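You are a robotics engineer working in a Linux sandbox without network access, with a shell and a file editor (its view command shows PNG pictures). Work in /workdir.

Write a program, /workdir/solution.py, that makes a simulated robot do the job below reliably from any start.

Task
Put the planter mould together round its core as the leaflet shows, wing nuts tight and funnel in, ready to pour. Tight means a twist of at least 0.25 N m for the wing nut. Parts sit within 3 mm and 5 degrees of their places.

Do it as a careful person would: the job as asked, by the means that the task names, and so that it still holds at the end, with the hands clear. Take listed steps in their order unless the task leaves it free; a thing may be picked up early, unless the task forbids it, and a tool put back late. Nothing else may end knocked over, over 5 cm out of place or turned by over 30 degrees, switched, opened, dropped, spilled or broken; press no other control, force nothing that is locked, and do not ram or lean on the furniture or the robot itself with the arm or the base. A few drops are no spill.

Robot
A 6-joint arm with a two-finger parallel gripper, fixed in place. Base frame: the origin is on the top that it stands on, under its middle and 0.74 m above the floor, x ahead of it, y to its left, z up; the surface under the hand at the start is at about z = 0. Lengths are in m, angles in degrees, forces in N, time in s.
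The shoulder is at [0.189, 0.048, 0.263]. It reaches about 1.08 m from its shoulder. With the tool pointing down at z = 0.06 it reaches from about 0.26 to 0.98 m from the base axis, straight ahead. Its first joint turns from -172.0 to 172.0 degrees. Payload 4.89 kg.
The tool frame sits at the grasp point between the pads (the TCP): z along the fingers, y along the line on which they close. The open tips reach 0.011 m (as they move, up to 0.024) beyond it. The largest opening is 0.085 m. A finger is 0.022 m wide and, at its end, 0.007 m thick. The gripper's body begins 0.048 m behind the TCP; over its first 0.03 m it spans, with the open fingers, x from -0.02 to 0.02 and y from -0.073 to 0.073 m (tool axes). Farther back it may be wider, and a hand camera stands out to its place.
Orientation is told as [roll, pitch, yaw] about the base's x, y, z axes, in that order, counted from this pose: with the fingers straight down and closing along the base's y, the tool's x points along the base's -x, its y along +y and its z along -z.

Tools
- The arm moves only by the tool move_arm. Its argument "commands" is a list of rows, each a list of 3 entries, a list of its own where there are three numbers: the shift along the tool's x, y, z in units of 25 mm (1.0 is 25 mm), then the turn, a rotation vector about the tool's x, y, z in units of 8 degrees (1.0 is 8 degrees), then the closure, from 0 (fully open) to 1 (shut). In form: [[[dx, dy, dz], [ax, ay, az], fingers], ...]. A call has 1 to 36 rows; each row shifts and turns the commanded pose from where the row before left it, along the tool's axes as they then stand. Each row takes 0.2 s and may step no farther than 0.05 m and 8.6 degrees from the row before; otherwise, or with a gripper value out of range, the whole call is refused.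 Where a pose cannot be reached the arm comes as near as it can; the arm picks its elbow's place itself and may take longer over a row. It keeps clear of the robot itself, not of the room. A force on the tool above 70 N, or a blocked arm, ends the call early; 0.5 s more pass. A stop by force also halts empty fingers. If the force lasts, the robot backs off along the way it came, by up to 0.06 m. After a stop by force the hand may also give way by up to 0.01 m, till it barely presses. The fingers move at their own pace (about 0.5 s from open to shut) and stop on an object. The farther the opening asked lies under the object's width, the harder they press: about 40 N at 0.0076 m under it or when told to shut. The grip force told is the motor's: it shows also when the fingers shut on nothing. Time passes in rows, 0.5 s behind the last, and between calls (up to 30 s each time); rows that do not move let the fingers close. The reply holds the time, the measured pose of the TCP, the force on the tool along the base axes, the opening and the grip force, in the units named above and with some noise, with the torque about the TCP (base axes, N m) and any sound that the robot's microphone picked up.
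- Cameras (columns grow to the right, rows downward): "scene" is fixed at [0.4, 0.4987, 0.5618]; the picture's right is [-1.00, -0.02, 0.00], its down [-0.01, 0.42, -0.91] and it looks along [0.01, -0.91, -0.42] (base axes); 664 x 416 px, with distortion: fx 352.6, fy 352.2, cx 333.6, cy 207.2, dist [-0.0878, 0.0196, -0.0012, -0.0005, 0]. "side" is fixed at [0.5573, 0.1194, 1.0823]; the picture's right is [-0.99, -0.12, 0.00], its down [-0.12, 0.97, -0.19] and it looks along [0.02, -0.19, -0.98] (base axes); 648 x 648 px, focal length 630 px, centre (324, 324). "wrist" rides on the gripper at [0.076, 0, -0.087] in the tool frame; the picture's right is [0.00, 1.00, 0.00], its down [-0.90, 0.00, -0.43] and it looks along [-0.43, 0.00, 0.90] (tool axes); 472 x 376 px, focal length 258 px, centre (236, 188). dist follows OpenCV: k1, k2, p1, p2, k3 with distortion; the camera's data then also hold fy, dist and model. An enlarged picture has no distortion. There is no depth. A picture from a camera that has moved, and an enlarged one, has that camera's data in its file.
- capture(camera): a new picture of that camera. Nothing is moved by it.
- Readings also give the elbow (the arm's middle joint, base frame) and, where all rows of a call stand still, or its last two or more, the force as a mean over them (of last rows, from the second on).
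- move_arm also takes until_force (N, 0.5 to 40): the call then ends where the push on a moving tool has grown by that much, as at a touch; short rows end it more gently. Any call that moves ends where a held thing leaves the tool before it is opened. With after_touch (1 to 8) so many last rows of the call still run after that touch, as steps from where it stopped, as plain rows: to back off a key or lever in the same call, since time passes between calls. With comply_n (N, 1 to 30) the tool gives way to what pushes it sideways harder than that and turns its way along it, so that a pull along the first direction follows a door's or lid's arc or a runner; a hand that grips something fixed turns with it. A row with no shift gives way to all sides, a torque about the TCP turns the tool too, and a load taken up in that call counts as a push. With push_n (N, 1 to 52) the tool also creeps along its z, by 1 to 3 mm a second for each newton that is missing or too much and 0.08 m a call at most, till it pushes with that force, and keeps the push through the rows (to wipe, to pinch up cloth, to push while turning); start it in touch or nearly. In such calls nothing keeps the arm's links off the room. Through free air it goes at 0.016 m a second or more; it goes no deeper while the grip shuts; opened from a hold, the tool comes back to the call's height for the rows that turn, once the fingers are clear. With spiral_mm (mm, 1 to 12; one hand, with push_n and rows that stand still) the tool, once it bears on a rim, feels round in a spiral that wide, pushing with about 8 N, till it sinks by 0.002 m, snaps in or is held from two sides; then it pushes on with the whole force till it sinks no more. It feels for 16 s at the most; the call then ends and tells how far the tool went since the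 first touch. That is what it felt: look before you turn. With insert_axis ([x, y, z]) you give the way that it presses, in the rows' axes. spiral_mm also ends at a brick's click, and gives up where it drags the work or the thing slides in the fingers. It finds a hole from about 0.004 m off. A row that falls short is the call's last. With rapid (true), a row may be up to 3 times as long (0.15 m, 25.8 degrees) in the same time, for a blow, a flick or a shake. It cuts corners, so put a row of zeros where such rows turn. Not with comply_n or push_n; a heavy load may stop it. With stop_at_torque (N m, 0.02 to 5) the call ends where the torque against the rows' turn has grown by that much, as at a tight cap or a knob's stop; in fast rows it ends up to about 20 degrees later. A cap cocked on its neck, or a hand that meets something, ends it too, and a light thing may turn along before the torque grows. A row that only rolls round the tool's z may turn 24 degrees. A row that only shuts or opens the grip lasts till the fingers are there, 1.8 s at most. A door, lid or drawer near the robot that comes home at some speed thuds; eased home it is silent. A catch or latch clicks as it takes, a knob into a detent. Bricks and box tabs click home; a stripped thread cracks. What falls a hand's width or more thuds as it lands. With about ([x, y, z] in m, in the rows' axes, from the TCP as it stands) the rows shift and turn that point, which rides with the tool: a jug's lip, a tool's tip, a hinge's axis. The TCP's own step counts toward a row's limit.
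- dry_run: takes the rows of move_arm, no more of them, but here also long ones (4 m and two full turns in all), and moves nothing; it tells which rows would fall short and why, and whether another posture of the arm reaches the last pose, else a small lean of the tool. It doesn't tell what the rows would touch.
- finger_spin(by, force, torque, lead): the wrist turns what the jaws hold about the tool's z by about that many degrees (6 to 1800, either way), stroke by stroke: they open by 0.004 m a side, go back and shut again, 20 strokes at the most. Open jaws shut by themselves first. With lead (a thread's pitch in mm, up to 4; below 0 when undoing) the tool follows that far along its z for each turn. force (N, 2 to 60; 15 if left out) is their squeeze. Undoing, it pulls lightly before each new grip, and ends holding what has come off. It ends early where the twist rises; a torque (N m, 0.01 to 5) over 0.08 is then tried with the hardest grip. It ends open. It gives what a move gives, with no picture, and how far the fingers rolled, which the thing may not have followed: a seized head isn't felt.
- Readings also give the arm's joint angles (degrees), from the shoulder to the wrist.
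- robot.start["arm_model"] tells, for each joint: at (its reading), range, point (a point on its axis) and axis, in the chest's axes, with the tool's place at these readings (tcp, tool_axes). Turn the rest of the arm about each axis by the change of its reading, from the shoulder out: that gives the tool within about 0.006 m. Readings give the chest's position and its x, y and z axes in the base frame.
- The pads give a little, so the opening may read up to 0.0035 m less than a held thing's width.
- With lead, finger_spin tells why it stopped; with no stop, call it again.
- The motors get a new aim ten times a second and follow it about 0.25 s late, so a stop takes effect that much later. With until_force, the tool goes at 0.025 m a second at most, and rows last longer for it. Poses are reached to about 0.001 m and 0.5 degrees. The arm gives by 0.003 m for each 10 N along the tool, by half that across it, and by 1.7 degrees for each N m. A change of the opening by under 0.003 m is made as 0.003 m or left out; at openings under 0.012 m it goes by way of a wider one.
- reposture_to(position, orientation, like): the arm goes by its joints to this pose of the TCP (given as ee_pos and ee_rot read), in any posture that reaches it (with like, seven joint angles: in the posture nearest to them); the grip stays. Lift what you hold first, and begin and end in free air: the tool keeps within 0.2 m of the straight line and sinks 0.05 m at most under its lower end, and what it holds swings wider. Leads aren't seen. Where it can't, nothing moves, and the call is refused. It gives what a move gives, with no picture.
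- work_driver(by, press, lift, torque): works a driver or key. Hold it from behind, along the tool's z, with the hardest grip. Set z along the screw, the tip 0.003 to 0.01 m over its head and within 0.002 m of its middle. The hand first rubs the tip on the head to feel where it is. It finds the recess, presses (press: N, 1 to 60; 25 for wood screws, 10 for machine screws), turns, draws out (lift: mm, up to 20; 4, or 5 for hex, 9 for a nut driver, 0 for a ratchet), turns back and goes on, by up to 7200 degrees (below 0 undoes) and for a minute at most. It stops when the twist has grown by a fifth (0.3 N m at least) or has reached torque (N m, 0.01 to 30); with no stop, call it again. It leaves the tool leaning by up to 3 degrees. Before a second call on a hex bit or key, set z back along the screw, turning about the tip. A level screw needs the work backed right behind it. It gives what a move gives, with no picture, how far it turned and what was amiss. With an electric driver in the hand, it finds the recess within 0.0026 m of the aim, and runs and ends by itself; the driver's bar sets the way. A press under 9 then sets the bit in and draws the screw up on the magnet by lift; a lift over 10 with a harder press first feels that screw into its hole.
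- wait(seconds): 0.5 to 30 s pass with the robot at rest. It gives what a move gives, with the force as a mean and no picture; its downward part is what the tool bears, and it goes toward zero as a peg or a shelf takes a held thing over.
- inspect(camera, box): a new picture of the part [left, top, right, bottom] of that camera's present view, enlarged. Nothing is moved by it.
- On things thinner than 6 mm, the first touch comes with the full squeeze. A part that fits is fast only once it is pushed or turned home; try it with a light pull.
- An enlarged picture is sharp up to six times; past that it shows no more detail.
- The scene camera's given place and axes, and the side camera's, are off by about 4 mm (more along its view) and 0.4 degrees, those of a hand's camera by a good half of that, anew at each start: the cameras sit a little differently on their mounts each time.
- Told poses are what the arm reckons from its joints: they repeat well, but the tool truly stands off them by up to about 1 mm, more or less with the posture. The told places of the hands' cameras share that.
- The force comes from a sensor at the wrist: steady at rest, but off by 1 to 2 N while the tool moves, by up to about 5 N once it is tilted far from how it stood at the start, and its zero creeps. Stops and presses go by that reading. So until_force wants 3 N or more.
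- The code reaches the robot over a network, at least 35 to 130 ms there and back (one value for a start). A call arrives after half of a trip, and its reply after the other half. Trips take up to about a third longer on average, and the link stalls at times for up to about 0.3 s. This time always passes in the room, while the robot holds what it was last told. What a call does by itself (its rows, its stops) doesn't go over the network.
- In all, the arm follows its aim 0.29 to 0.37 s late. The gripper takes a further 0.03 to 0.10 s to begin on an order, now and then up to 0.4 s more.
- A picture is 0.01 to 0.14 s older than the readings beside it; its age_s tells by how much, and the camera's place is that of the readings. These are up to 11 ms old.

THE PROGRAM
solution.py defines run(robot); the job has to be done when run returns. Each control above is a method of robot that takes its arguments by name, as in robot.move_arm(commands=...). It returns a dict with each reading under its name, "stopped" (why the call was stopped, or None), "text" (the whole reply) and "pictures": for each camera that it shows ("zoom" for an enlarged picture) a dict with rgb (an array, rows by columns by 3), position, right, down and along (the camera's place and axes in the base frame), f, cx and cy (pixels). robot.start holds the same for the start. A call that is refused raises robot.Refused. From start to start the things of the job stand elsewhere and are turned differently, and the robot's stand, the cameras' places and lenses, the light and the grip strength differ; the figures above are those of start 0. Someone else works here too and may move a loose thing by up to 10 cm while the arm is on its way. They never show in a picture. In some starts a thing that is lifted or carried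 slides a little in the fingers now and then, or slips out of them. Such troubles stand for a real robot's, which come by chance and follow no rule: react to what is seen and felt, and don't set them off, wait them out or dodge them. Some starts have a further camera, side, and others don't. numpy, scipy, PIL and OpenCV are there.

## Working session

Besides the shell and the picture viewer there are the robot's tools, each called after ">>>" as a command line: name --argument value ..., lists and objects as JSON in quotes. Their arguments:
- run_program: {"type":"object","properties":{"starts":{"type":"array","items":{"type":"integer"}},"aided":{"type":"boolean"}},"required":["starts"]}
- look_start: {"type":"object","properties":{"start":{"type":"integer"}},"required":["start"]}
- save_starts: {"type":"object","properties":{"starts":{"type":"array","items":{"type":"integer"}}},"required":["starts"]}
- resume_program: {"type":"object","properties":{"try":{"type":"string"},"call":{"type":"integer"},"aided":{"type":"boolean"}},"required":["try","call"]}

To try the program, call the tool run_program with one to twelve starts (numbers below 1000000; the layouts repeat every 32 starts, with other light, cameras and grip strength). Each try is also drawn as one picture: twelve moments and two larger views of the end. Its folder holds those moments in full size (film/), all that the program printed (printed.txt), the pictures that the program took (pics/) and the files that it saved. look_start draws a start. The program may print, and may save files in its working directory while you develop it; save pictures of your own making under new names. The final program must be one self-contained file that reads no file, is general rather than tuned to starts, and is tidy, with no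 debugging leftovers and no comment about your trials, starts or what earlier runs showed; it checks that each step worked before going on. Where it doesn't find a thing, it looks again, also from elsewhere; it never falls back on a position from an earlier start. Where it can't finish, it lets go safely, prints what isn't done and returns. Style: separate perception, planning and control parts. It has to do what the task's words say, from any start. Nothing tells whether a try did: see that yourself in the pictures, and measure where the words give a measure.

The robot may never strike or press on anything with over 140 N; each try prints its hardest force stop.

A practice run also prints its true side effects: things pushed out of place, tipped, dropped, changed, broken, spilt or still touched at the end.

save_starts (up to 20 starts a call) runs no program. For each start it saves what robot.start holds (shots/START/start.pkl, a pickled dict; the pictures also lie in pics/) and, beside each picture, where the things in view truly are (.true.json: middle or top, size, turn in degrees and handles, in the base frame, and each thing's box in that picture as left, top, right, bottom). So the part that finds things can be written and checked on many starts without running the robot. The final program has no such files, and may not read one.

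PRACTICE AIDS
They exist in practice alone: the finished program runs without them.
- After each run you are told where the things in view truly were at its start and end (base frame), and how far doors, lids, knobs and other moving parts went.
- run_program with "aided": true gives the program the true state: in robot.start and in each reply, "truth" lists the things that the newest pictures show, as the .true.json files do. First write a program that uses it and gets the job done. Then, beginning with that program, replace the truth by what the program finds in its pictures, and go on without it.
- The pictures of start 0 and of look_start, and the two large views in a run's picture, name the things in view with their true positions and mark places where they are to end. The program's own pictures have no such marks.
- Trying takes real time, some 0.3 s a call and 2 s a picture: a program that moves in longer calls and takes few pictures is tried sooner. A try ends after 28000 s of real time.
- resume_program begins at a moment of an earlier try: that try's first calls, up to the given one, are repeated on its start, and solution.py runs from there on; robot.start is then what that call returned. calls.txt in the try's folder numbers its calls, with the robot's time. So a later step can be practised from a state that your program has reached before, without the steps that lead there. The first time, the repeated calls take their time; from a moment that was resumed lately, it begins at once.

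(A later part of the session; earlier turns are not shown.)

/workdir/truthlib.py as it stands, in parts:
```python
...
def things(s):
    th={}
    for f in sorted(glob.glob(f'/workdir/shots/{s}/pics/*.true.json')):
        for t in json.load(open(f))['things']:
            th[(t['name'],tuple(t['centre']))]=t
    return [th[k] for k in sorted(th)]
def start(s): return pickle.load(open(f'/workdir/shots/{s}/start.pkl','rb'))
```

```bash
cd /workdir; cat src/a_geometry.py src/b_parts.py
```

```text
import itertools

import cv2
import numpy as np
from scipy.spatial import ConvexHull
from scipy.spatial.transform import Rotation

MM = 1e-3
UP = np.array([0.0, 0.0, 1.0])


# ======================================================================================
# Geometry: rigid transforms and triangle meshes
# ======================================================================================

def unit(v):
    return v / np.maximum(np.linalg.norm(v, axis=-1, keepdims=True), 1e-12)


def cross(a, b):
    return np.array([a[1] * b[2] - a[2] * b[1], a[2] * b[0] - a[0] * b[2], a[0] * b[1] - a[1] * b[0]])


def frame(rot=None, pos=(0.0, 0.0, 0.0)):
    T = np.eye(4)
    if rot is not None:
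        T[:3, :3] = rot
    T[:3, 3] = pos
    return T


def shift(x=0.0, y=0.0, z=0.0):
    return frame(pos=(x, y, z))


def turn(axis, degrees):
    c, s = np.cos(np.radians(degrees)), np.sin(np.radians(degrees))
    i, j = {"x": (1, 2), "y": (2, 0), "z": (0, 1)}[axis]
    T = np.eye(4)
    T[i, i], T[i, j], T[j, i], T[j, j] = c, -s, s, c
    return T


def twist(x):
    """The transform with shift x[:3] and rotation vector x[3:6]."""
    return frame(cv2.Rodrigues(np.asarray(x[3:6], float))[0], x[:3])


def inverse(T):
    return frame(T[:3, :3].T, -T[:3, :3].T @ T[:3, 3])


def apply(T, points):
    return points @ T[:3, :3].T + T[:3, 3]


def nudged(T, x):
    """T shifted by x[:3] and turned by x[3:6] about its own origin, in the outer axes."""
    return frame(twist(x)[:3, :3] @ T[:3, :3], T[:3, 3] + x[:3])


def rotation_vector(rot):
    return Rotation.from_matrix(rot[:3, :3]).as_rotvec()


def gap(A, B):
    """Distance (m) and angle (degrees) between two poses."""
    cosine = (np.trace(A[:3, :3].T @ B[:3, :3]) - 1) / 2
    return np.linalg.norm(A[:3, 3] - B[:3, 3]), np.degrees(np.arccos(np.clip(cosine, -1, 1)))


def angle_between(a, b):
    return np.degrees(np.arccos(np.clip(unit(a) @ unit(b), -1, 1)))


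def heading(v):
    return np.degrees(np.arctan2(v[1], v[0]))


def wrap(degrees, period=360.0):
    return (degrees + period / 2) % period - period / 2


class Mesh:
    """Closed triangle surfaces, with the edges that can show in a picture."""

    def __init__(self, solids):
        vertices, faces, count = [], [], 0
        for v, f in solids:
            _, first, index = np.unique(np.round(v, 7) + 0.0, axis=0, return_index=True, return_inverse=True)
            f = first[index.ravel()][f]
            f = f[(f[:, 0] != f[:, 1]) & (f[:, 1] != f[:, 2]) & (f[:, 0] != f[:, 2])]
            if np.sum(v[f[:, 0]] * np.cross(v[f[:, 1]], v[f[:, 2]])) < 0:
                f = f[:, ::-1]
            vertices.append(v)
            faces.append(f + count)
            count += len(v)
        self.vertices, self.faces = np.vstack(vertices), np.vstack(faces)
        self.triangles = self.vertices[self.faces]
        a, b, c = self.triangles.transpose(1, 0, 2)
        self.normals = unit(np.cross(b - a, c - a) * 1e6)
        pairs = np.sort(self.faces[:, [[0, 1], [1, 2], [2, 0]]].reshape(-1, 2), axis=1)
        order = np.lexsort(pairs.T)
        twin = np.flatnonzero(np.all(pairs[order[1:]] == pairs[order[:-1]], axis=1))
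        self.edges = pairs[order[twin]]
        self.sides = np.stack([order[twin], order[twin + 1]], axis=1) // 3
        self.crease = np.sum(self.normals[self.sides[:, 0]] * self.normals[self.sides[:, 1]], axis=1) < 0.9

    def facing(self, eye):
        return np.sum(self.normals * (eye - self.triangles[:, 0]), axis=1) > 0

    def hides(self, eye, points):
        """Whether the mesh lies between the eye and each point (both in the mesh's frame)."""
        a, b, c = (self.triangles[self.facing(eye)] - eye).transpose(1, 0, 2)
        rays = points - eye
        rays = (rays - unit(rays) * 0.4 * MM).astype(np.float32)
        hit = np.ones((len(rays), len(a)), bool)
        for p, q in ((a, b), (b, c), (c, a)):
            hit &= rays @ unit(np.cross(p, q) * 1e6).T.astype(np.float32) < -2e-7
        normal = unit(np.cross(b - a, c - a) * 1e6)
        hit &= rays @ normal.T.astype(np.float32) < np.sum(normal * a, axis=1)
        return hit.any(axis=1)


def sweep(sections, closed):
    """The solid through a series of outlines (sections x corners x 3), as a ring or with capped ends."""
    m, n = sections.shape[:2]
    i, j = np.meshgrid(np.arange(m if closed else m - 1), np.arange(n), indexing="ij")
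    a, b, c, d = i * n + j, i * n + (j + 1) % n, (i + 1) % m * n + (j + 1) % n, (i + 1) % m * n + j
    faces = [np.stack(f, axis=-1).reshape(-1, 3) for f in ((a, b, c), (a, c, d))]
    if not closed:
        fan = np.array([(0, k + 1, k) for k in range(1, n - 1)])
        faces += [fan, fan[:, ::-1] + (m - 1) * n]
    return sections.reshape(-1, 3), np.vstack(faces)


def lathe(profile, steps, at=(0.0, 0.0), phase=0.0):
    """The solid of revolution of a closed (radius, height) outline given in mm."""
    r, z = np.array(profile, float).T
    angle = np.radians(phase) + np.arange(steps)[:, None] * 2 * np.pi / steps
    return sweep(np.stack([at[0] + r * np.cos(angle), at[1] + r * np.sin(angle), z + 0 * angle], axis=-1) * MM, True)


def slab(outline, low, high):
    """The prism over a convex (x, y) outline, in mm."""
    return sweep(np.array([[(x, y, z) for x, y in outline] for z in (low, high)], float) * MM, False)


def rectangle(half_x, half_y):
    return [(half_x, half_y), (-half_x, half_y), (-half_x, -half_y), (half_x, -half_y)]


def moved(solid, T):
    return apply(T, solid[0]), solid[1]


# ======================================================================================
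# The parts of the mould and the hand (dimensions in mm, origins at the bottom)
# ======================================================================================

def plate_solids(steps):
    rings = [((110, 75), 0), ((110, 75), 20), ((51.1, 51.1), 20), ((50.9, 50.9), 16)]
    body = sweep(np.array([[(x, y, z) for x, y in rectangle(*half)] for half, z in rings]) * MM, False)
    stud = [(0, 20), (8, 20), (8, 107.2), (4, 107.2), (4, 130), (3, 132.7), (0, 132.7)]
    return [body] + [lathe(stud, steps // 2, at=(x, 0)) for x in (-80, 80)]


def foot_solids(steps):
    rib = sweep(np.array([[(x, -3, 8), (x, 3, 8), (x, 0, 11)] for x in (26, 47)]) * MM, False)
    return [slab(rectangle(50, 50), 0, 7.9),
            lathe([(46.8, 8), (49.9, 8), (49.9, 12), (48.3, 12), (46.8, 10.4)], steps),
            lathe([(0, 8), (27.2, 8), (27.2, 20.5), (25.6, 22), (0, 22)], 8),
            lathe([(0, 22), (5, 22), (5, 31.5), (3.5, 33), (0, 33)], steps // 2)] + [
        moved(rib, turn("z", angle)) for angle in (0, 90, 180, 270)]


def core_solids(steps):
    return [lathe([(0, 0), (19, 0), (16.2, 37), (13.5, 40), (6, 40), (6, 59), (5, 60), (0, 60)], steps)]


def side_solids(steps):
    """A quarter of the wall; the mould's axis lies SIDE_RADIUS behind its origin."""
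    sections = []
    for share, end in [(-1, True)] + [(s, False) for s in np.linspace(-1, 1, steps // 4 + 1)] + [(1, True)]:
        corners = []
        for radius, z in [(27.6, 0), (46, 0), (46, 48), (42, 48), (42, 64), (40, 66), (27.6, 66)]:
            angle = share * (np.pi / 4 - (0.2 if end else 3.4) / radius)
            if radius < 30:
                radius *= np.cos(np.pi / 8) / np.cos(abs(angle) - np.pi / 8)
            corners.append((radius * np.cos(angle) - SIDE_RADIUS, radius * np.sin(angle), max(z, 3.2 * end)))
        sections.append(corners)
    return [sweep(np.array(sections) * MM, False)]


def collar_solids(steps):
    return [lathe([(44.1, 0), (48, 0), (48, 34), (44.1, 34), (42.6, 32.5), (42.6, 1.5)], steps)]


def bar_solids(steps):
    def with_hole(x, radius, left, right):
        angle = np.arange(steps // 2) * 4 * np.pi / steps
        way = np.stack([np.cos(angle), np.sin(angle)], axis=1)
        border = way / np.abs(way).max(axis=1, keepdims=True)
        border = np.stack([np.interp(border[:, 0], [-1, 1], [left, right]), 16.85 * border[:, 1]], axis=1)
        hole, mouth = way * radius + (x, 0), way * (radius + 1.5) + (x, 0)
        rings = [(border, 0), (border, 13.85), (mouth, 13.85), (hole, 12.4), (hole, 1.5), (mouth, 0)]
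        return np.stack([np.c_[ring, np.full(len(ring), z)] for ring, z in rings], axis=1) * MM

    thirds = [(-80, 4.5, -97.85, -40), (0, 7.7, -40, 40), (80, 4.5, 40, 97.85)]
    solids = [sweep(with_hole(*third), True) for third in thirds]
    vertices = np.vstack([v for v, _ in solids])
    faces = np.vstack([f + k * len(solids[0][0]) for k, (_, f) in enumerate(solids)])
    seam = np.all(np.isclose(np.abs(vertices[faces][..., 0]), 40 * MM), axis=1) & (np.ptp(vertices[faces][..., 0], axis=1) < MM)
    return [(vertices, faces[~seam])]


def nut_solids(steps):
    outline = [(7, 2.4), (20.2, 7.2), (21, 9), (21, 19.6), (19.9, 21.8), (16.7, 23), (11.9, 21.9), (7, 11)]
    wing = moved(slab(outline, -1.9, 1.9), turn("x", 90))
    hub = lathe([(5.3, 0), (9.5, 0), (8.1, 13), (4.7, 13), (4.1, 1.2)], steps // 2)
    return [hub, wing, moved(wing, turn("z", 180))]


def funnel_solids(steps):
    return [lathe([(4.75, 0), (7.3, 0), (7.3, 11.8), (26, 36), (26, 48), (24, 48), (24, 36.8), (4.75, 13.8)], steps)]


def surface_points(mesh, spacing):
    """Points that cover a mesh, about one in each cube of the given size."""
    points = []
    for a, b, c in mesh.triangles:
        u, v = (np.linspace(0, 1, int(1.5 * np.linalg.norm(edge) / spacing) + 2) for edge in (b - a, c - b))
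        points.append((a + u[:, None, None] * (b - a + v[None, :, None] * (c - b))).reshape(-1, 3))
    points = np.vstack([mesh.vertices] + points)
    return points[np.unique(np.floor(points / spacing), axis=0, return_index=True)[1]]


class Kind:
    """A kind of part: its shape, its colour, the ways it can lie (upright first) and its symmetry."""

    def __init__(self, name, colour, solids, tilts, period, count=1):
        self.name, self.colour, self.period, self.count = name, colour, period, count
        self.mesh, self.rough = Mesh(solids(64)), Mesh(solids(16))
        self.points = surface_points(Mesh(solids(32)), (6 if name == "plate" else 3) * MM)
        low, high = self.mesh.vertices.min(axis=0), self.mesh.vertices.max(axis=0)
        self.centre = (low + high) / 2
        self.radius = np.linalg.norm(self.mesh.vertices - self.centre, axis=1).max()
        self.rests = []
        for tilt in tilts:
            centre = apply(tilt, self.centre)
            self.rests.append(shift(-centre[0], -centre[1], -apply(tilt, self.mesh.vertices)[:, 2].min()) @ tilt)

    def lying(self, rest, x, y, yaw):
        return shift(x, y) @ turn("z", yaw) @ self.rests[rest]


SIDE_RADIUS = 33.0
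UPRIGHT, INVERTED = np.eye(4), turn("x", 180)
PLATE = Kind("plate", "grey", plate_solids, [UPRIGHT], 180)
FOOT = Kind("foot piece", "blue", foot_solids, [UPRIGHT], 90)
CORE = Kind("core", "grey", core_solids, [UPRIGHT, turn("x", 94.3)], 0)
SIDE = Kind("side piece", "teal", side_solids, [UPRIGHT, turn("y", -90), turn("y", 90), INVERTED], 360, count=4)
COLLAR = Kind("collar", "orange", collar_solids, [UPRIGHT, turn("x", 90)], 0)
BAR = Kind("clamp bar", "yellow", bar_solids, [UPRIGHT, turn("x", 90)], 180)
NUT = Kind("wing nut", "yellow", nut_solids, [UPRIGHT, turn("x", 96.6)], 180, count=2)
FUNNEL = Kind("funnel", "yellow", funnel_solids, [UPRIGHT, turn("x", 62.6), INVERTED], 0)
KINDS = [PLATE, FOOT, CORE, SIDE, COLLAR, BAR, NUT, FUNNEL]


def finger_reach(opening):
    """How far the finger tips stand beyond the TCP at an opening."""
    return np.sqrt(0.0572 ** 2 - (opening / 2 - 0.0053) ** 2) - 0.0325


def hand_boxes(opening):
    """The hand as boxes in the tool frame: (lowest corners, highest corners). The first two are the fingers."""
    y, tip = opening / 2 / MM, finger_reach(opening) / MM
    paired = [((-11, y, tip - 38), (11, y + 7.2, tip)),
              ((-14, y + 6, tip - 38), (14, y + 14, tip - 30)),
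              ((-20, y + 1, tip - 56), (20, y + 31, tip - 38)),
              ((-20, 0, -94), (20, 62 + 0.27 * y, tip - 56))]
    boxes = []
    for (x0, y0, z0), (x1, y1, z1) in paired:
        boxes += [((x0, y0, z0), (x1, y1, z1)), ((x0, -y1, z0), (x1, -y0, z1))]
    boxes += [((-20, -35, -90), (20, 35, -48)), ((-38, -38, -135), (38, 38, -84)), ((-57, -19, -114), (-35, 19, -72)),
              ((38, -7, -125), (70, 7, -96)), ((64, -16, -114), (97, 16, -74))]
    return np.array(boxes).transpose(1, 0, 2) * MM


def box_corners(low, high):
    pick = np.array(list(itertools.product((0, 1), repeat=3)))
    return low[:, None] + pick * (high - low)[:, None]
```

```bash
cd /workdir; cat src/d_kinematics.py src/f_arm.py; cat dev/common.py dev/shapefit.py truthlib.py mont.py
```

```text
# ======================================================================================
# Planning: the arm's kinematics
# ======================================================================================

TOOL_DOWN = frame(np.diag([-1.0, 1.0, -1.0]))


class Kinematics:
    """Closed-form model of the six-joint arm in its elbow-up posture; angles in degrees."""

    def __init__(self, start):
        model, used = start["arm_model"], [0, 1, 3, 4, 5, 6]
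        point, axis = np.array(model["point"])[used], np.array(model["axis"])[used]
        self.limits = np.array(model["range"])[used]
        self.base = point[0] + start["chest position"]
        flat = point - np.outer(point @ axis[1], axis[1])
        self.upper, self.fore = np.linalg.norm(flat[2] - flat[1]), np.linalg.norm(flat[3] - flat[2])
        self.aside = (point[5] - point[0]) @ axis[1]
        self.link = (point[4] - point[5]) @ axis[4]
        self.tool = (model["tcp"] - point[4]) @ axis[5]

    @staticmethod
    def _plane(azimuth):
        c, s = np.cos(azimuth), np.sin(azimuth)
        return np.array([c, s, 0.0]), np.array([-s, c, 0.0])

    def chain(self, q):
        """The tool pose, and the arm's links as capsules: (starts, ends, radii)."""
        q1, q2, q3, q4, q5, q6 = np.radians(q)
        ahead, left = self._plane(q1)
        elbow = self.base + self.upper * (ahead * np.sin(q2) + UP * np.cos(q2))
        wrist = elbow + self.fore * (ahead * np.sin(q2 + q3) + UP * np.cos(q2 + q3))
        pitch = q2 + q3 - q4
        out, down = ahead * np.cos(pitch) - UP * np.sin(pitch), -ahead * np.sin(pitch) - UP * np.cos(pitch)
        knuckle = wrist + self.aside * left
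        centre = knuckle + self.link * out
        z = down * np.sin(q5) + left * np.cos(q5)
        x = -out * np.cos(q6) - cross(z, out) * np.sin(q6)
        pose = frame(np.stack([x, cross(z, x), z], axis=1), centre + self.tool * z)
        links = [(self.base - 0.15 * UP, self.base, 0.07),
                 (self.base, self.base + 0.15 * left, 0.07),
                 (self.base + 0.138 * left, elbow + 0.138 * left, 0.06),
                 (elbow + 0.15 * left, elbow, 0.065),
                 (elbow, wrist, 0.05),
                 (wrist - 0.02 * left, knuckle, 0.046),
                 (knuckle - 0.025 * out, centre, 0.046),
                 (centre - 0.025 * z, centre + 0.13 * z, 0.044)]
        return pose, tuple(np.array(column) for column in zip(*links))

    def solve(self, pose, margin=3.0, bend=12.0):
        """Joint angles for a tool pose; None where it is out of reach or near a joint's end."""
        x, z = pose[:3, 0], pose[:3, 2]
        centre = pose[:3, 3] - self.tool * z - self.base
        radius = np.hypot(centre[0], centre[1])
        if radius < 1.15 * self.aside:
            return None
        q1 = np.arctan2(centre[1], centre[0]) - np.arcsin(self.aside / radius)
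        ahead, left = self._plane(q1)
        if abs(z @ left) > 0.93:
            return None
        pitch = np.arctan2(-z @ ahead, -z[2])
        out = ahead * np.cos(pitch) - UP * np.sin(pitch)
        far, high = centre @ ahead - self.link * np.cos(pitch), centre[2] + self.link * np.sin(pitch)
        cosine = (far ** 2 + high ** 2 - self.upper ** 2 - self.fore ** 2) / (2 * self.upper * self.fore)
        if not -1 < cosine < np.cos(np.radians(bend)):
            return None
        q3 = np.arccos(cosine)
        q2 = np.arctan2(far, high) - np.arctan2(self.fore * np.sin(q3), self.upper + self.fore * cosine)
        q = np.degrees([q1, q2, q3, q2 + q3 - pitch, np.arccos(z @ left), np.arctan2(-x @ cross(z, out), -x @ out)])
        inside = np.all(q > self.limits[:, 0] + margin) and np.all(q < self.limits[:, 1] - margin)
        return q if inside else None


# ======================================================================================
# Control: moving the arm
# ======================================================================================

FULL_OPENING = 0.0853


def straight(start, end, step=0.03, degrees=7.0):
    """Evenly spaced poses along the straight way from start (left out) to end."""
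    distance, angle = gap(start, end)
    count = max(1, int(np.ceil(max(distance / step, angle / degrees))))
    x = np.r_[end[:3, 3] - start[:3, 3], rotation_vector(end @ inverse(start))]
    return [nudged(start, x * k / count) for k in range(1, count + 1)]


class Arm:
    """Turns tool poses into rows, and keeps the latest readings."""

    def __init__(self, robot):
        self.robot = robot
        self.read(robot.start)
        self.aim = self.pose
        self.opening = FULL_OPENING

    def read(self, reply):
        self.reply = reply
        self.pose = frame(Rotation.from_euler("xyz", reply["ee_rot"], degrees=True).as_matrix(), reply["ee_pos"]) @ TOOL_DOWN
        self.joints = np.array(reply["joint angles"])[[0, 1, 3, 4, 5, 6]]
        self.force = np.array(reply.get("mean force", reply["ft_force"]))
        self.width = reply["width"]
        return reply

    def rows(self, poses):
        closure = float(np.clip(1 - self.opening / FULL_OPENING, 0, 1))
        steps = [inverse(a) @ b for a, b in zip([self.aim] + poses, poses)]
        return [[(s[:3, 3] / 0.025).tolist(), (np.degrees(rotation_vector(s)) / 8).tolist(), closure] for s in steps]

    def follow(self, poses, **options):
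        """Go through the poses, one a row; returns why the arm stopped early, or None."""
        for first in range(0, len(poses), 36):
            chunk = poses[first:first + 36]
            stopped = self.read(self.robot.move_arm(commands=self.rows(chunk), **options))["stopped"]
            self.aim = self.pose if stopped else chunk[-1]
            if stopped:
                return stopped
        return None
import sys,pickle,glob,time
sys.path.insert(0,'/workdir')
from mont import mont
from truthlib import *
NAME={'clamping plate':'PLATE','foot piece':'FOOT','core':'CORE','side piece':'SIDE','collar':'COLLAR','clamp bar':'BAR','wing nut':'NUT','sprue funnel':'FUNNEL'}
def true_pose(t):
    k=globals()[NAME[t['name']]]; c=np.array(t['centre'],float)
    if k is SIDE:
        R=turn('z',t['yaw']+45); return k,frame(R[:3,:3],c-apply(R,np.array([32.6-SIDE_RADIUS,0,33])*MM))
    if k is NUT: return k,k.lying(1,c[0],c[1],t['yaw'])
    if k is FUNNEL and t['tilt']>30: return k,None
    return k,k.lying(0,c[0],c[1],t['yaw'])
import sys,pickle,glob
exec(open('/workdir/src/a_geometry.py').read())
sys.path.insert(0,'/workdir')
from mont import mont
class Pic:
    def __init__(s,d):
        s.rgb=d['rgb']; s.f=d['f']; s.c=np.array([d['cx'],d['cy']])-0.5
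        u,_,vt=np.linalg.svd(np.stack([d['right'],d['down'],d['along']],1))
        s.T=frame(u@vt,d['position']); s.img=cv2.GaussianBlur(np.sqrt(s.rgb.astype(np.float32))*16,(0,0),0.7)
    def px(s,P): return s.c+s.f*P[:,:2]/P[:,2:]
def samples(mesh,C,pic,sp=5,occ=None):
    eye=np.linalg.inv(C)[:3,3]; fr=mesh.facing(eye)[mesh.sides]
    e=mesh.edges[(fr[:,0]!=fr[:,1])|(mesh.crease&fr.any(1))]
    U=pic.px(apply(C,mesh.vertices)); d=U[e[:,1]]-U[e[:,0]]; L=np.linalg.norm(d,axis=1)
    cum=np.cumsum(L); s=np.arange(sp/2,cum[-1],sp); i=np.searchsorted(cum,s); t=1-(cum[i]-s)/L[i]
    e=e[i]; P=mesh.vertices[e[:,0]]*(1-t[:,None])+mesh.vertices[e[:,1]]*t[:,None]
    u=pic.px(apply(C,P)); h,w=pic.rgb.shape[:2]
    ok=(u[:,0]>3)&(u[:,0]<w-4)&(u[:,1]>3)&(u[:,1]<h-4)
    ok[ok]=~mesh.hides(eye,P[ok])
    n=unit(d[i])@np.array([[0,1],[-1,0]])
    return e[ok],t[ok],u[ok],n[ok]
def profiles(pic,u,n,L):
    o=np.arange(-L-1,L+1.01,0.5); tg=n@np.array([[0,1],[-1,0]]); acc=0
    for k in(-1.5,0,1.5):
        g=(u[:,None]+o[None,:,None]*n[:,None]+k*tg[:,None]).astype(np.float32)
        acc=acc+cv2.remap(pic.img,g[...,0],g[...,1],cv2.INTER_CUBIC,borderMode=cv2.BORDER_REPLICATE)
    G=np.linalg.norm(acc[:,2:]-acc[:,:-2],axis=2)/3
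    return o[1:-1],G
def peaks(o,G,K=4,thr=2.0):
    a,b,c=G[:,:-2],G[:,1:-1],G[:,2:]; pk=(b>a)&(b>=c)&(b>thr)
    pos=o[1:-1]+0.5*0.5*(a-c)/np.minimum(a-2*b+c,-1e-6)
    S=np.where(pk,b,0); i=np.argsort(-S,1)[:,:K]
    return np.take_along_axis(pos,i,1),np.take_along_axis(S,i,1)
def solve(jobs,P,sig,ranges,verbose=True):
    """jobs: list of (pic, meshfn(P)->solids, posefn(P,pic)->camera_from_part). P dict; sig dict of prior sigmas"""
    names=list(sig); P0=dict(P)
    for L in ranges:
        rows=[];cache={}
        def verts(fn,key,Q):
            if (fn,key) not in cache: cache[fn,key]=np.vstack([v for v,f in fn(Q)])
            return cache[fn,key]
        for pic,fn,pose in jobs:
            if fn not in cache: cache[fn]=Mesh(fn(P))
            mesh=cache[fn]; e,t,u,n=samples(mesh,pose(P,pic),pic)
            if len(u)==0: continue
            def f(Q,key):
                V=verts(fn,key,Q); X=V[e[:,0]]*(1-t[:,None])+V[e[:,1]]*t[:,None]
                return np.sum((pic.px(apply(pose(Q,pic),X))-u)*n,1)
            J=np.stack([f({**P,k:P[k]+sig[k]*1e-2},k)*1e2 for k in names],1)
            pos,S=peaks(*profiles(pic,u,n,L)); rows.append((J,pos,S))
        J,pos,S=[np.vstack(x) for x in zip(*rows)]
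        x=np.zeros(len(names)); xp=np.array([(P[k]-P0[k])/sig[k] for k in names])
        for s in np.geomspace(L*0.6,max(0.6,L*0.2),10):
            r=pos-(J@x)[:,None]; w=np.exp(-0.5*(r/s)**2)*S/(S+6); w=w/(w.sum(1,keepdims=True)+0.1)
            W=w.sum(1); m=(w*pos).sum(1)/np.maximum(W,1e-9); k=0.1/s**2
            H=k*J.T@(J*W[:,None])+np.eye(len(x)); x=np.linalg.solve(H,k*J.T@(W*m)-xp)
        for k_,d in zip(names,x): P[k_]+=d*sig[k_]
    sd=np.sqrt(np.diag(np.linalg.inv(H))); r=np.where(S>0,np.abs(pos-(J@x)[:,None]),9).min(1)
    if verbose: print('inl %.2f rms %.2f'%((r<1).mean(),np.sqrt(np.mean(r[r<1]**2))),' '.join('%s=%.2f%s'%(k,P[k],'?' if e>0.3 else '') for k,e in zip(names,sd) if not k.startswith('v_')))
    return P
def overlay(jobs,P,cols=4,scale=1):
    ims=[]
    for pic,fn,pose in jobs:
        e,t,u,n=samples(Mesh(fn(P)),pose(P,pic),pic,sp=4); im=pic.rgb.copy()
        for x,y in np.round(u).astype(int): im[y,x]=(255,0,255) ; im[y,x+1]=(255,255,255)
        ims.append(im)
    mont(ims,cols,scale=scale)
def poser(name,tilt=False):
    def pose(P,pic):
        M=twist(np.r_[P['mx']*MM,P['my']*MM,P['mz']*MM,np.radians([P['ma'],P['mb'],P['mc']])])
        T=shift(P[name+'_x']*MM,P[name+'_y']*MM,P[name+'_z']*MM)@turn('z',P[name+'_yaw'])
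        if tilt: T=T@turn('x',P[name+'_tilt'])
        k='v_'+pic.name
        C=inverse(shift(P.get(k+'x',0)*MM,P.get(k+'y',0)*MM,P.get(k+'z',0)*MM)@pic.T@M)@T; C[:2]*=1+P.get('fs',0)/100; return C
    return pose
def load(pat):
    out=[]
    for f in sorted(glob.glob(pat)):
        p=Pic(pickle.load(open(f,'rb'))); p.name=f.split('/')[-1][:-4]; out.append(p)
    return out
import json,glob,pickle,os
import numpy as np
def things(s):
    th={}
    for f in sorted(glob.glob(f'/workdir/shots/{s}/pics/*.true.json')):
        for t in json.load(open(f))['things']:
            th[(t['name'],tuple(t['centre']))]=t
    return [th[k] for k in sorted(th)]
def start(s): return pickle.load(open(f'/workdir/shots/{s}/start.pkl','rb'))
import sys,pickle,numpy as np
from PIL import Image
def mont(ims,cols,out='/workdir/v.png',scale=1):
    ims=[Image.fromarray(i) if isinstance(i,np.ndarray) else i for i in ims]
    w=int(max(i.size[0] for i in ims)*scale);h=int(max(i.size[1] for i in ims)*scale)
    M=Image.new('RGB',(w*cols,h*((len(ims)+cols-1)//cols)))
    for k,i in enumerate(ims): M.paste(i.resize((int(i.size[0]*scale),int(i.size[1]*scale)),Image.LANCZOS),((k%cols)*w,(k//cols)*h))
    M.save(out)
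if __name__=='__main__':
    ims=[pickle.load(open(f,'rb'))['rgb'] if f.endswith('pkl') else Image.open(f).convert('RGB') for f in sys.argv[3:]]
    mont(ims,int(sys.argv[1]),scale=float(sys.argv[2]))
```

View /workdir/start0/pics/000_scene.png

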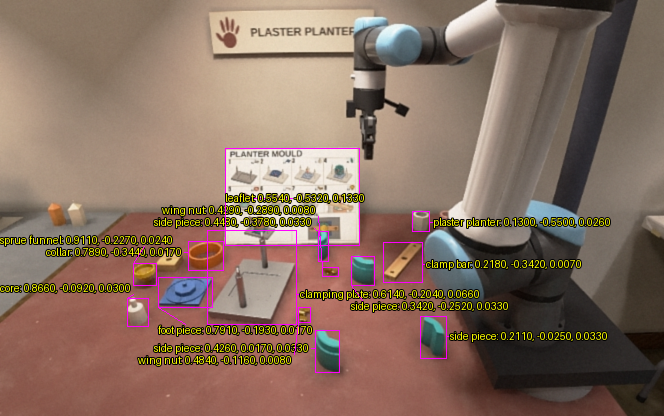

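View /workdir/start0/pics/000_side.png

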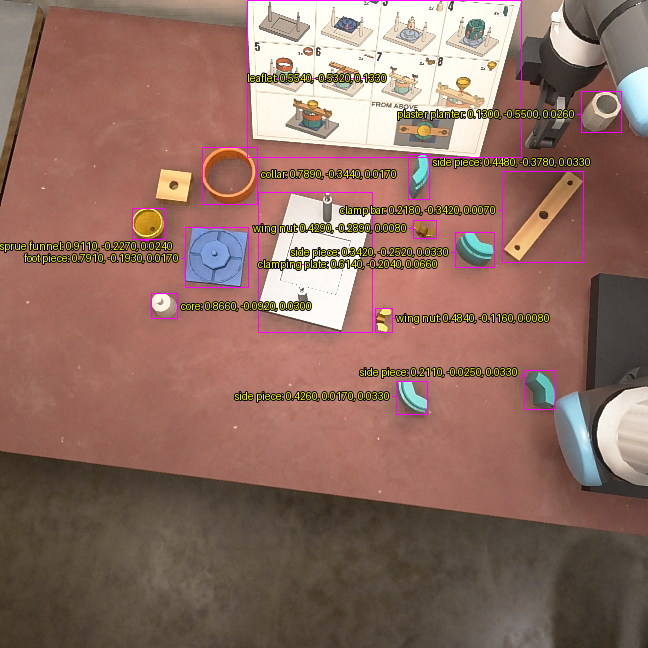

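```bash
cd /workdir; cat solution.py | tail -50; cat dev/collect.py; python3 -c "
from truthlib import *
for t in things(0): print({k:v for k,v in t.items() if k!='box'})
s=start(0); print(s.keys()); print(s['text'])"
```

```text
class Arm:
    """Turns tool poses into rows, and keeps the latest readings."""

    def __init__(self, robot):
        self.robot = robot
        self.read(robot.start)
        self.aim = self.pose
        self.opening = FULL_OPENING

    def read(self, reply):
        self.reply = reply
        self.pose = frame(Rotation.from_euler("xyz", reply["ee_rot"], degrees=True).as_matrix(), reply["ee_pos"]) @ TOOL_DOWN
        self.joints = np.array(reply["joint angles"])[[0, 1, 3, 4, 5, 6]]
        self.force = np.array(reply.get("mean force", reply["ft_force"]))
        self.width = reply["width"]
        return reply

    def rows(self, poses):
        closure = float(np.clip(1 - self.opening / FULL_OPENING, 0, 1))
        steps = [inverse(a) @ b for a, b in zip([self.aim] + poses, poses)]
        return [[(s[:3, 3] / 0.025).tolist(), (np.degrees(rotation_vector(s)) / 8).tolist(), closure] for s in steps]

    def follow(self, poses, **options):
        """Go through the poses, one a row; returns why the arm stopped early, or None."""
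        for first in range(0, len(poses), 36):
            chunk = poses[first:first + 36]
            stopped = self.read(self.robot.move_arm(commands=self.rows(chunk), **options))["stopped"]
            self.aim = self.pose if stopped else chunk[-1]
            if stopped:
                return stopped
        return None
import pickle
def run(robot):
    arm=Arm(robot); K=Kinematics(robot.start)
    sc=robot.inspect(camera='scene',box=[0,0,664,416])['pictures']['zoom']
    pickle.dump(sc,open('scene.pkl','wb'))
    P=np.array([t['centre'] for t in robot.start['truth']])-K.base
    a0=np.median(np.degrees(np.arctan2(P[:,1],P[:,0])))
    offs=[-40,0,40] if heading(arm.pose[:3,3]-K.base)<a0 else [40,0,-40]
    arm.follow(straight(arm.aim,shift(z=0.12)@arm.aim,0.045))
    out=[]
    for o in offs:
        T=shift(*K.base[:2])@turn('z',max(a0+o,-92))@shift(0.42,0,0.48)@TOOL_DOWN@turn('y',8)
        q=K.solve(T); q0=K.solve(arm.aim); n=int(np.abs(q-q0).max()/4.5)+3
        st=arm.follow([K.chain(q0+(q-q0)*k/n)[0] for k in range(1,n)]+[T])
        if st or gap(arm.pose,T)[0]>0.003: print(st,gap(arm.pose,T))
        tiles=[[robot.inspect(camera='wrist',box=[x,y,x+236,y+188])['pictures']['zoom'] for x in(0,236)] for y in(0,188)]
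        d=dict(tiles[0][0],rgb=np.vstack([np.hstack([t['rgb'] for t in r]) for r in tiles]),tool=arm.pose,cc=[(t['cx'],t['cy'],t['f']) for r in tiles for t in r])
        out.append(d)
    pickle.dump(out,open('survey.pkl','wb'))
import pickle
def run(robot):
    arm=Arm(robot); K=Kinematics(robot.start)
    sc=robot.inspect(camera='scene',box=[0,0,664,416])['pictures']['zoom']
    pickle.dump(sc,open('scene.pkl','wb'))
    P=np.array([t['centre'] for t in robot.start['truth']])-K.base
    a0=np.median(np.degrees(np.arctan2(P[:,1],P[:,0])))
    offs=[-40,0,40] if heading(arm.pose[:3,3]-K.base)<a0 else [40,0,-40]
    arm.follow(straight(arm.aim,shift(z=0.12)@arm.aim,0.045))
    out=[]
    for o in offs:
        T=shift(*K.base[:2])@turn('z',max(a0+o,-92))@shift(0.42,0,0.48)@TOOL_DOWN@turn('y',8)
        q=K.solve(T); q0=K.solve(arm.aim); n=int(np.abs(q-q0).max()/4.5)+3
        st=arm.follow([K.chain(q0+(q-q0)*k/n)[0] for k in range(1,n)]+[T])
        if st or gap(arm.pose,T)[0]>0.003: print(st,gap(arm.pose,T))
        tiles=[[robot.inspect(camera='wrist',box=[x,y,x+236,y+188])['pictures']['zoom'] for x in(0,236)] for y in(0,188)]
        d=dict(tiles[0][0],rgb=np.vstack([np.hstack([t['rgb'] for t in r]) for r in tiles]),tool=arm.pose,cc=[(t['cx'],t['cy'],t['f']) for r in tiles for t in r])
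        out.append(d)
    pickle.dump(out,open('survey.pkl','wb'))
{'name': 'clamp bar', 'centre': [0.218, -0.342, 0.007], 'size': [0.196, 0.034, 0.014], 'yaw': 57.0, 'tilt': 0, 'foot_top_z': [0.0, 0.014]}
{'name': 'clamping plate', 'centre': [0.614, -0.204, 0.066], 'size': [0.22, 0.15, 0.133], 'yaw': 82.0, 'tilt': 0, 'foot_top_z': [0.0, 0.133]}
{'name': 'collar', 'centre': [0.789, -0.344, 0.017], 'size': [0.096, 0.096, 0.034], 'yaw': -177.0, 'tilt': 0, 'foot_top_z': [0.0, 0.034]}
{'name': 'core', 'centre': [0.866, -0.092, 0.03], 'size': [0.038, 0.038, 0.06], 'yaw': -7.0, 'tilt': 0, 'foot_top_z': [0.0, 0.06]}
{'name': 'foot piece', 'centre': [0.791, -0.193, 0.017], 'size': [0.1, 0.1, 0.033], 'yaw': -179.0, 'tilt': 0, 'foot_top_z': [0.0, 0.033]}
{'name': 'leaflet', 'centre': [0.554, -0.532, 0.133], 'size': [0.42, 0.193, 0.265], 'yaw': -178.0, 'tilt': 0, 'foot_top_z': [0.0, 0.265]}
{'name': 'plaster planter', 'centre': [0.13, -0.55, 0.026], 'size': [0.054, 0.054, 0.052], 'yaw': 180.0, 'tilt': 0, 'foot_top_z': [0.0, 0.052]}
{'name': 'side piece', 'centre': [0.211, -0.025, 0.033], 'size': [0.046, 0.046, 0.066], 'yaw': 162.0, 'tilt': 0, 'foot_top_z': [0.0, 0.066]}
{'name': 'side piece', 'centre': [0.342, -0.252, 0.033], 'size': [0.046, 0.046, 0.066], 'yaw': 16.0, 'tilt': 0, 'foot_top_z': [0.0, 0.066]}
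{'name': 'side piece', 'centre': [0.426, 0.017, 0.033], 'size': [0.046, 0.046, 0.066], 'yaw': 2.0, 'tilt': 0, 'foot_top_z': [0.0, 0.066]}
{'name': 'side piece', 'centre': [0.448, -0.378, 0.033], 'size': [0.046, 0.046, 0.066], 'yaw': 126.0, 'tilt': 0, 'foot_top_z': [0.0, 0.066]}
{'name': 'sprue funnel', 'centre': [0.911, -0.227, 0.024], 'size': [0.052, 0.052, 0.048], 'yaw': 151.0, 'tilt': 0, 'foot_top_z': [0.0, 0.048]}
{'name': 'wing nut', 'centre': [0.429, -0.289, 0.008], 'size': [0.042, 0.019, 0.023], 'yaw': -22.0, 'tilt': 97, 'foot_top_z': [-0.003, 0.019]}
{'name': 'wing nut', 'centre': [0.484, -0.116, 0.008], 'size': [0.042, 0.019, 0.023], 'yaw': -96.0, 'tilt': 97, 'foot_top_z': [-0.003, 0.019]}
dict_keys(['stopped', 'text', 'time_s', 'ee_pos', 'ee_rot', 'ft_force', 'torque', 'width', 'grip_force', 'joint angles', 'elbow', 'chest position', 'chest axes', 'pictures', 'arm_model'])
time_s: 0.0
ee_pos: [0.3342, -0.352, 0.3276]
ee_rot: [-0.1, 0.0, 0.1]
ft_force: [0.0, 0.0, 0.0]
torque: [0.0, 0.0, 0.0]
width: 0.0853
grip_force: 0.1
joint angles: [-69.5, -6.6, 0.0, 113.8, 107.2, 90.1, -69.6]
elbow: [0.0491, 0.0479, 0.6851]
chest position: [0.0002, 0.0001, 0.263]
chest axes: [[1.0, -0.0002, 0.0], [0.0002, 1.0, 0.0], [0.0, 0.0, 1.0]]
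```

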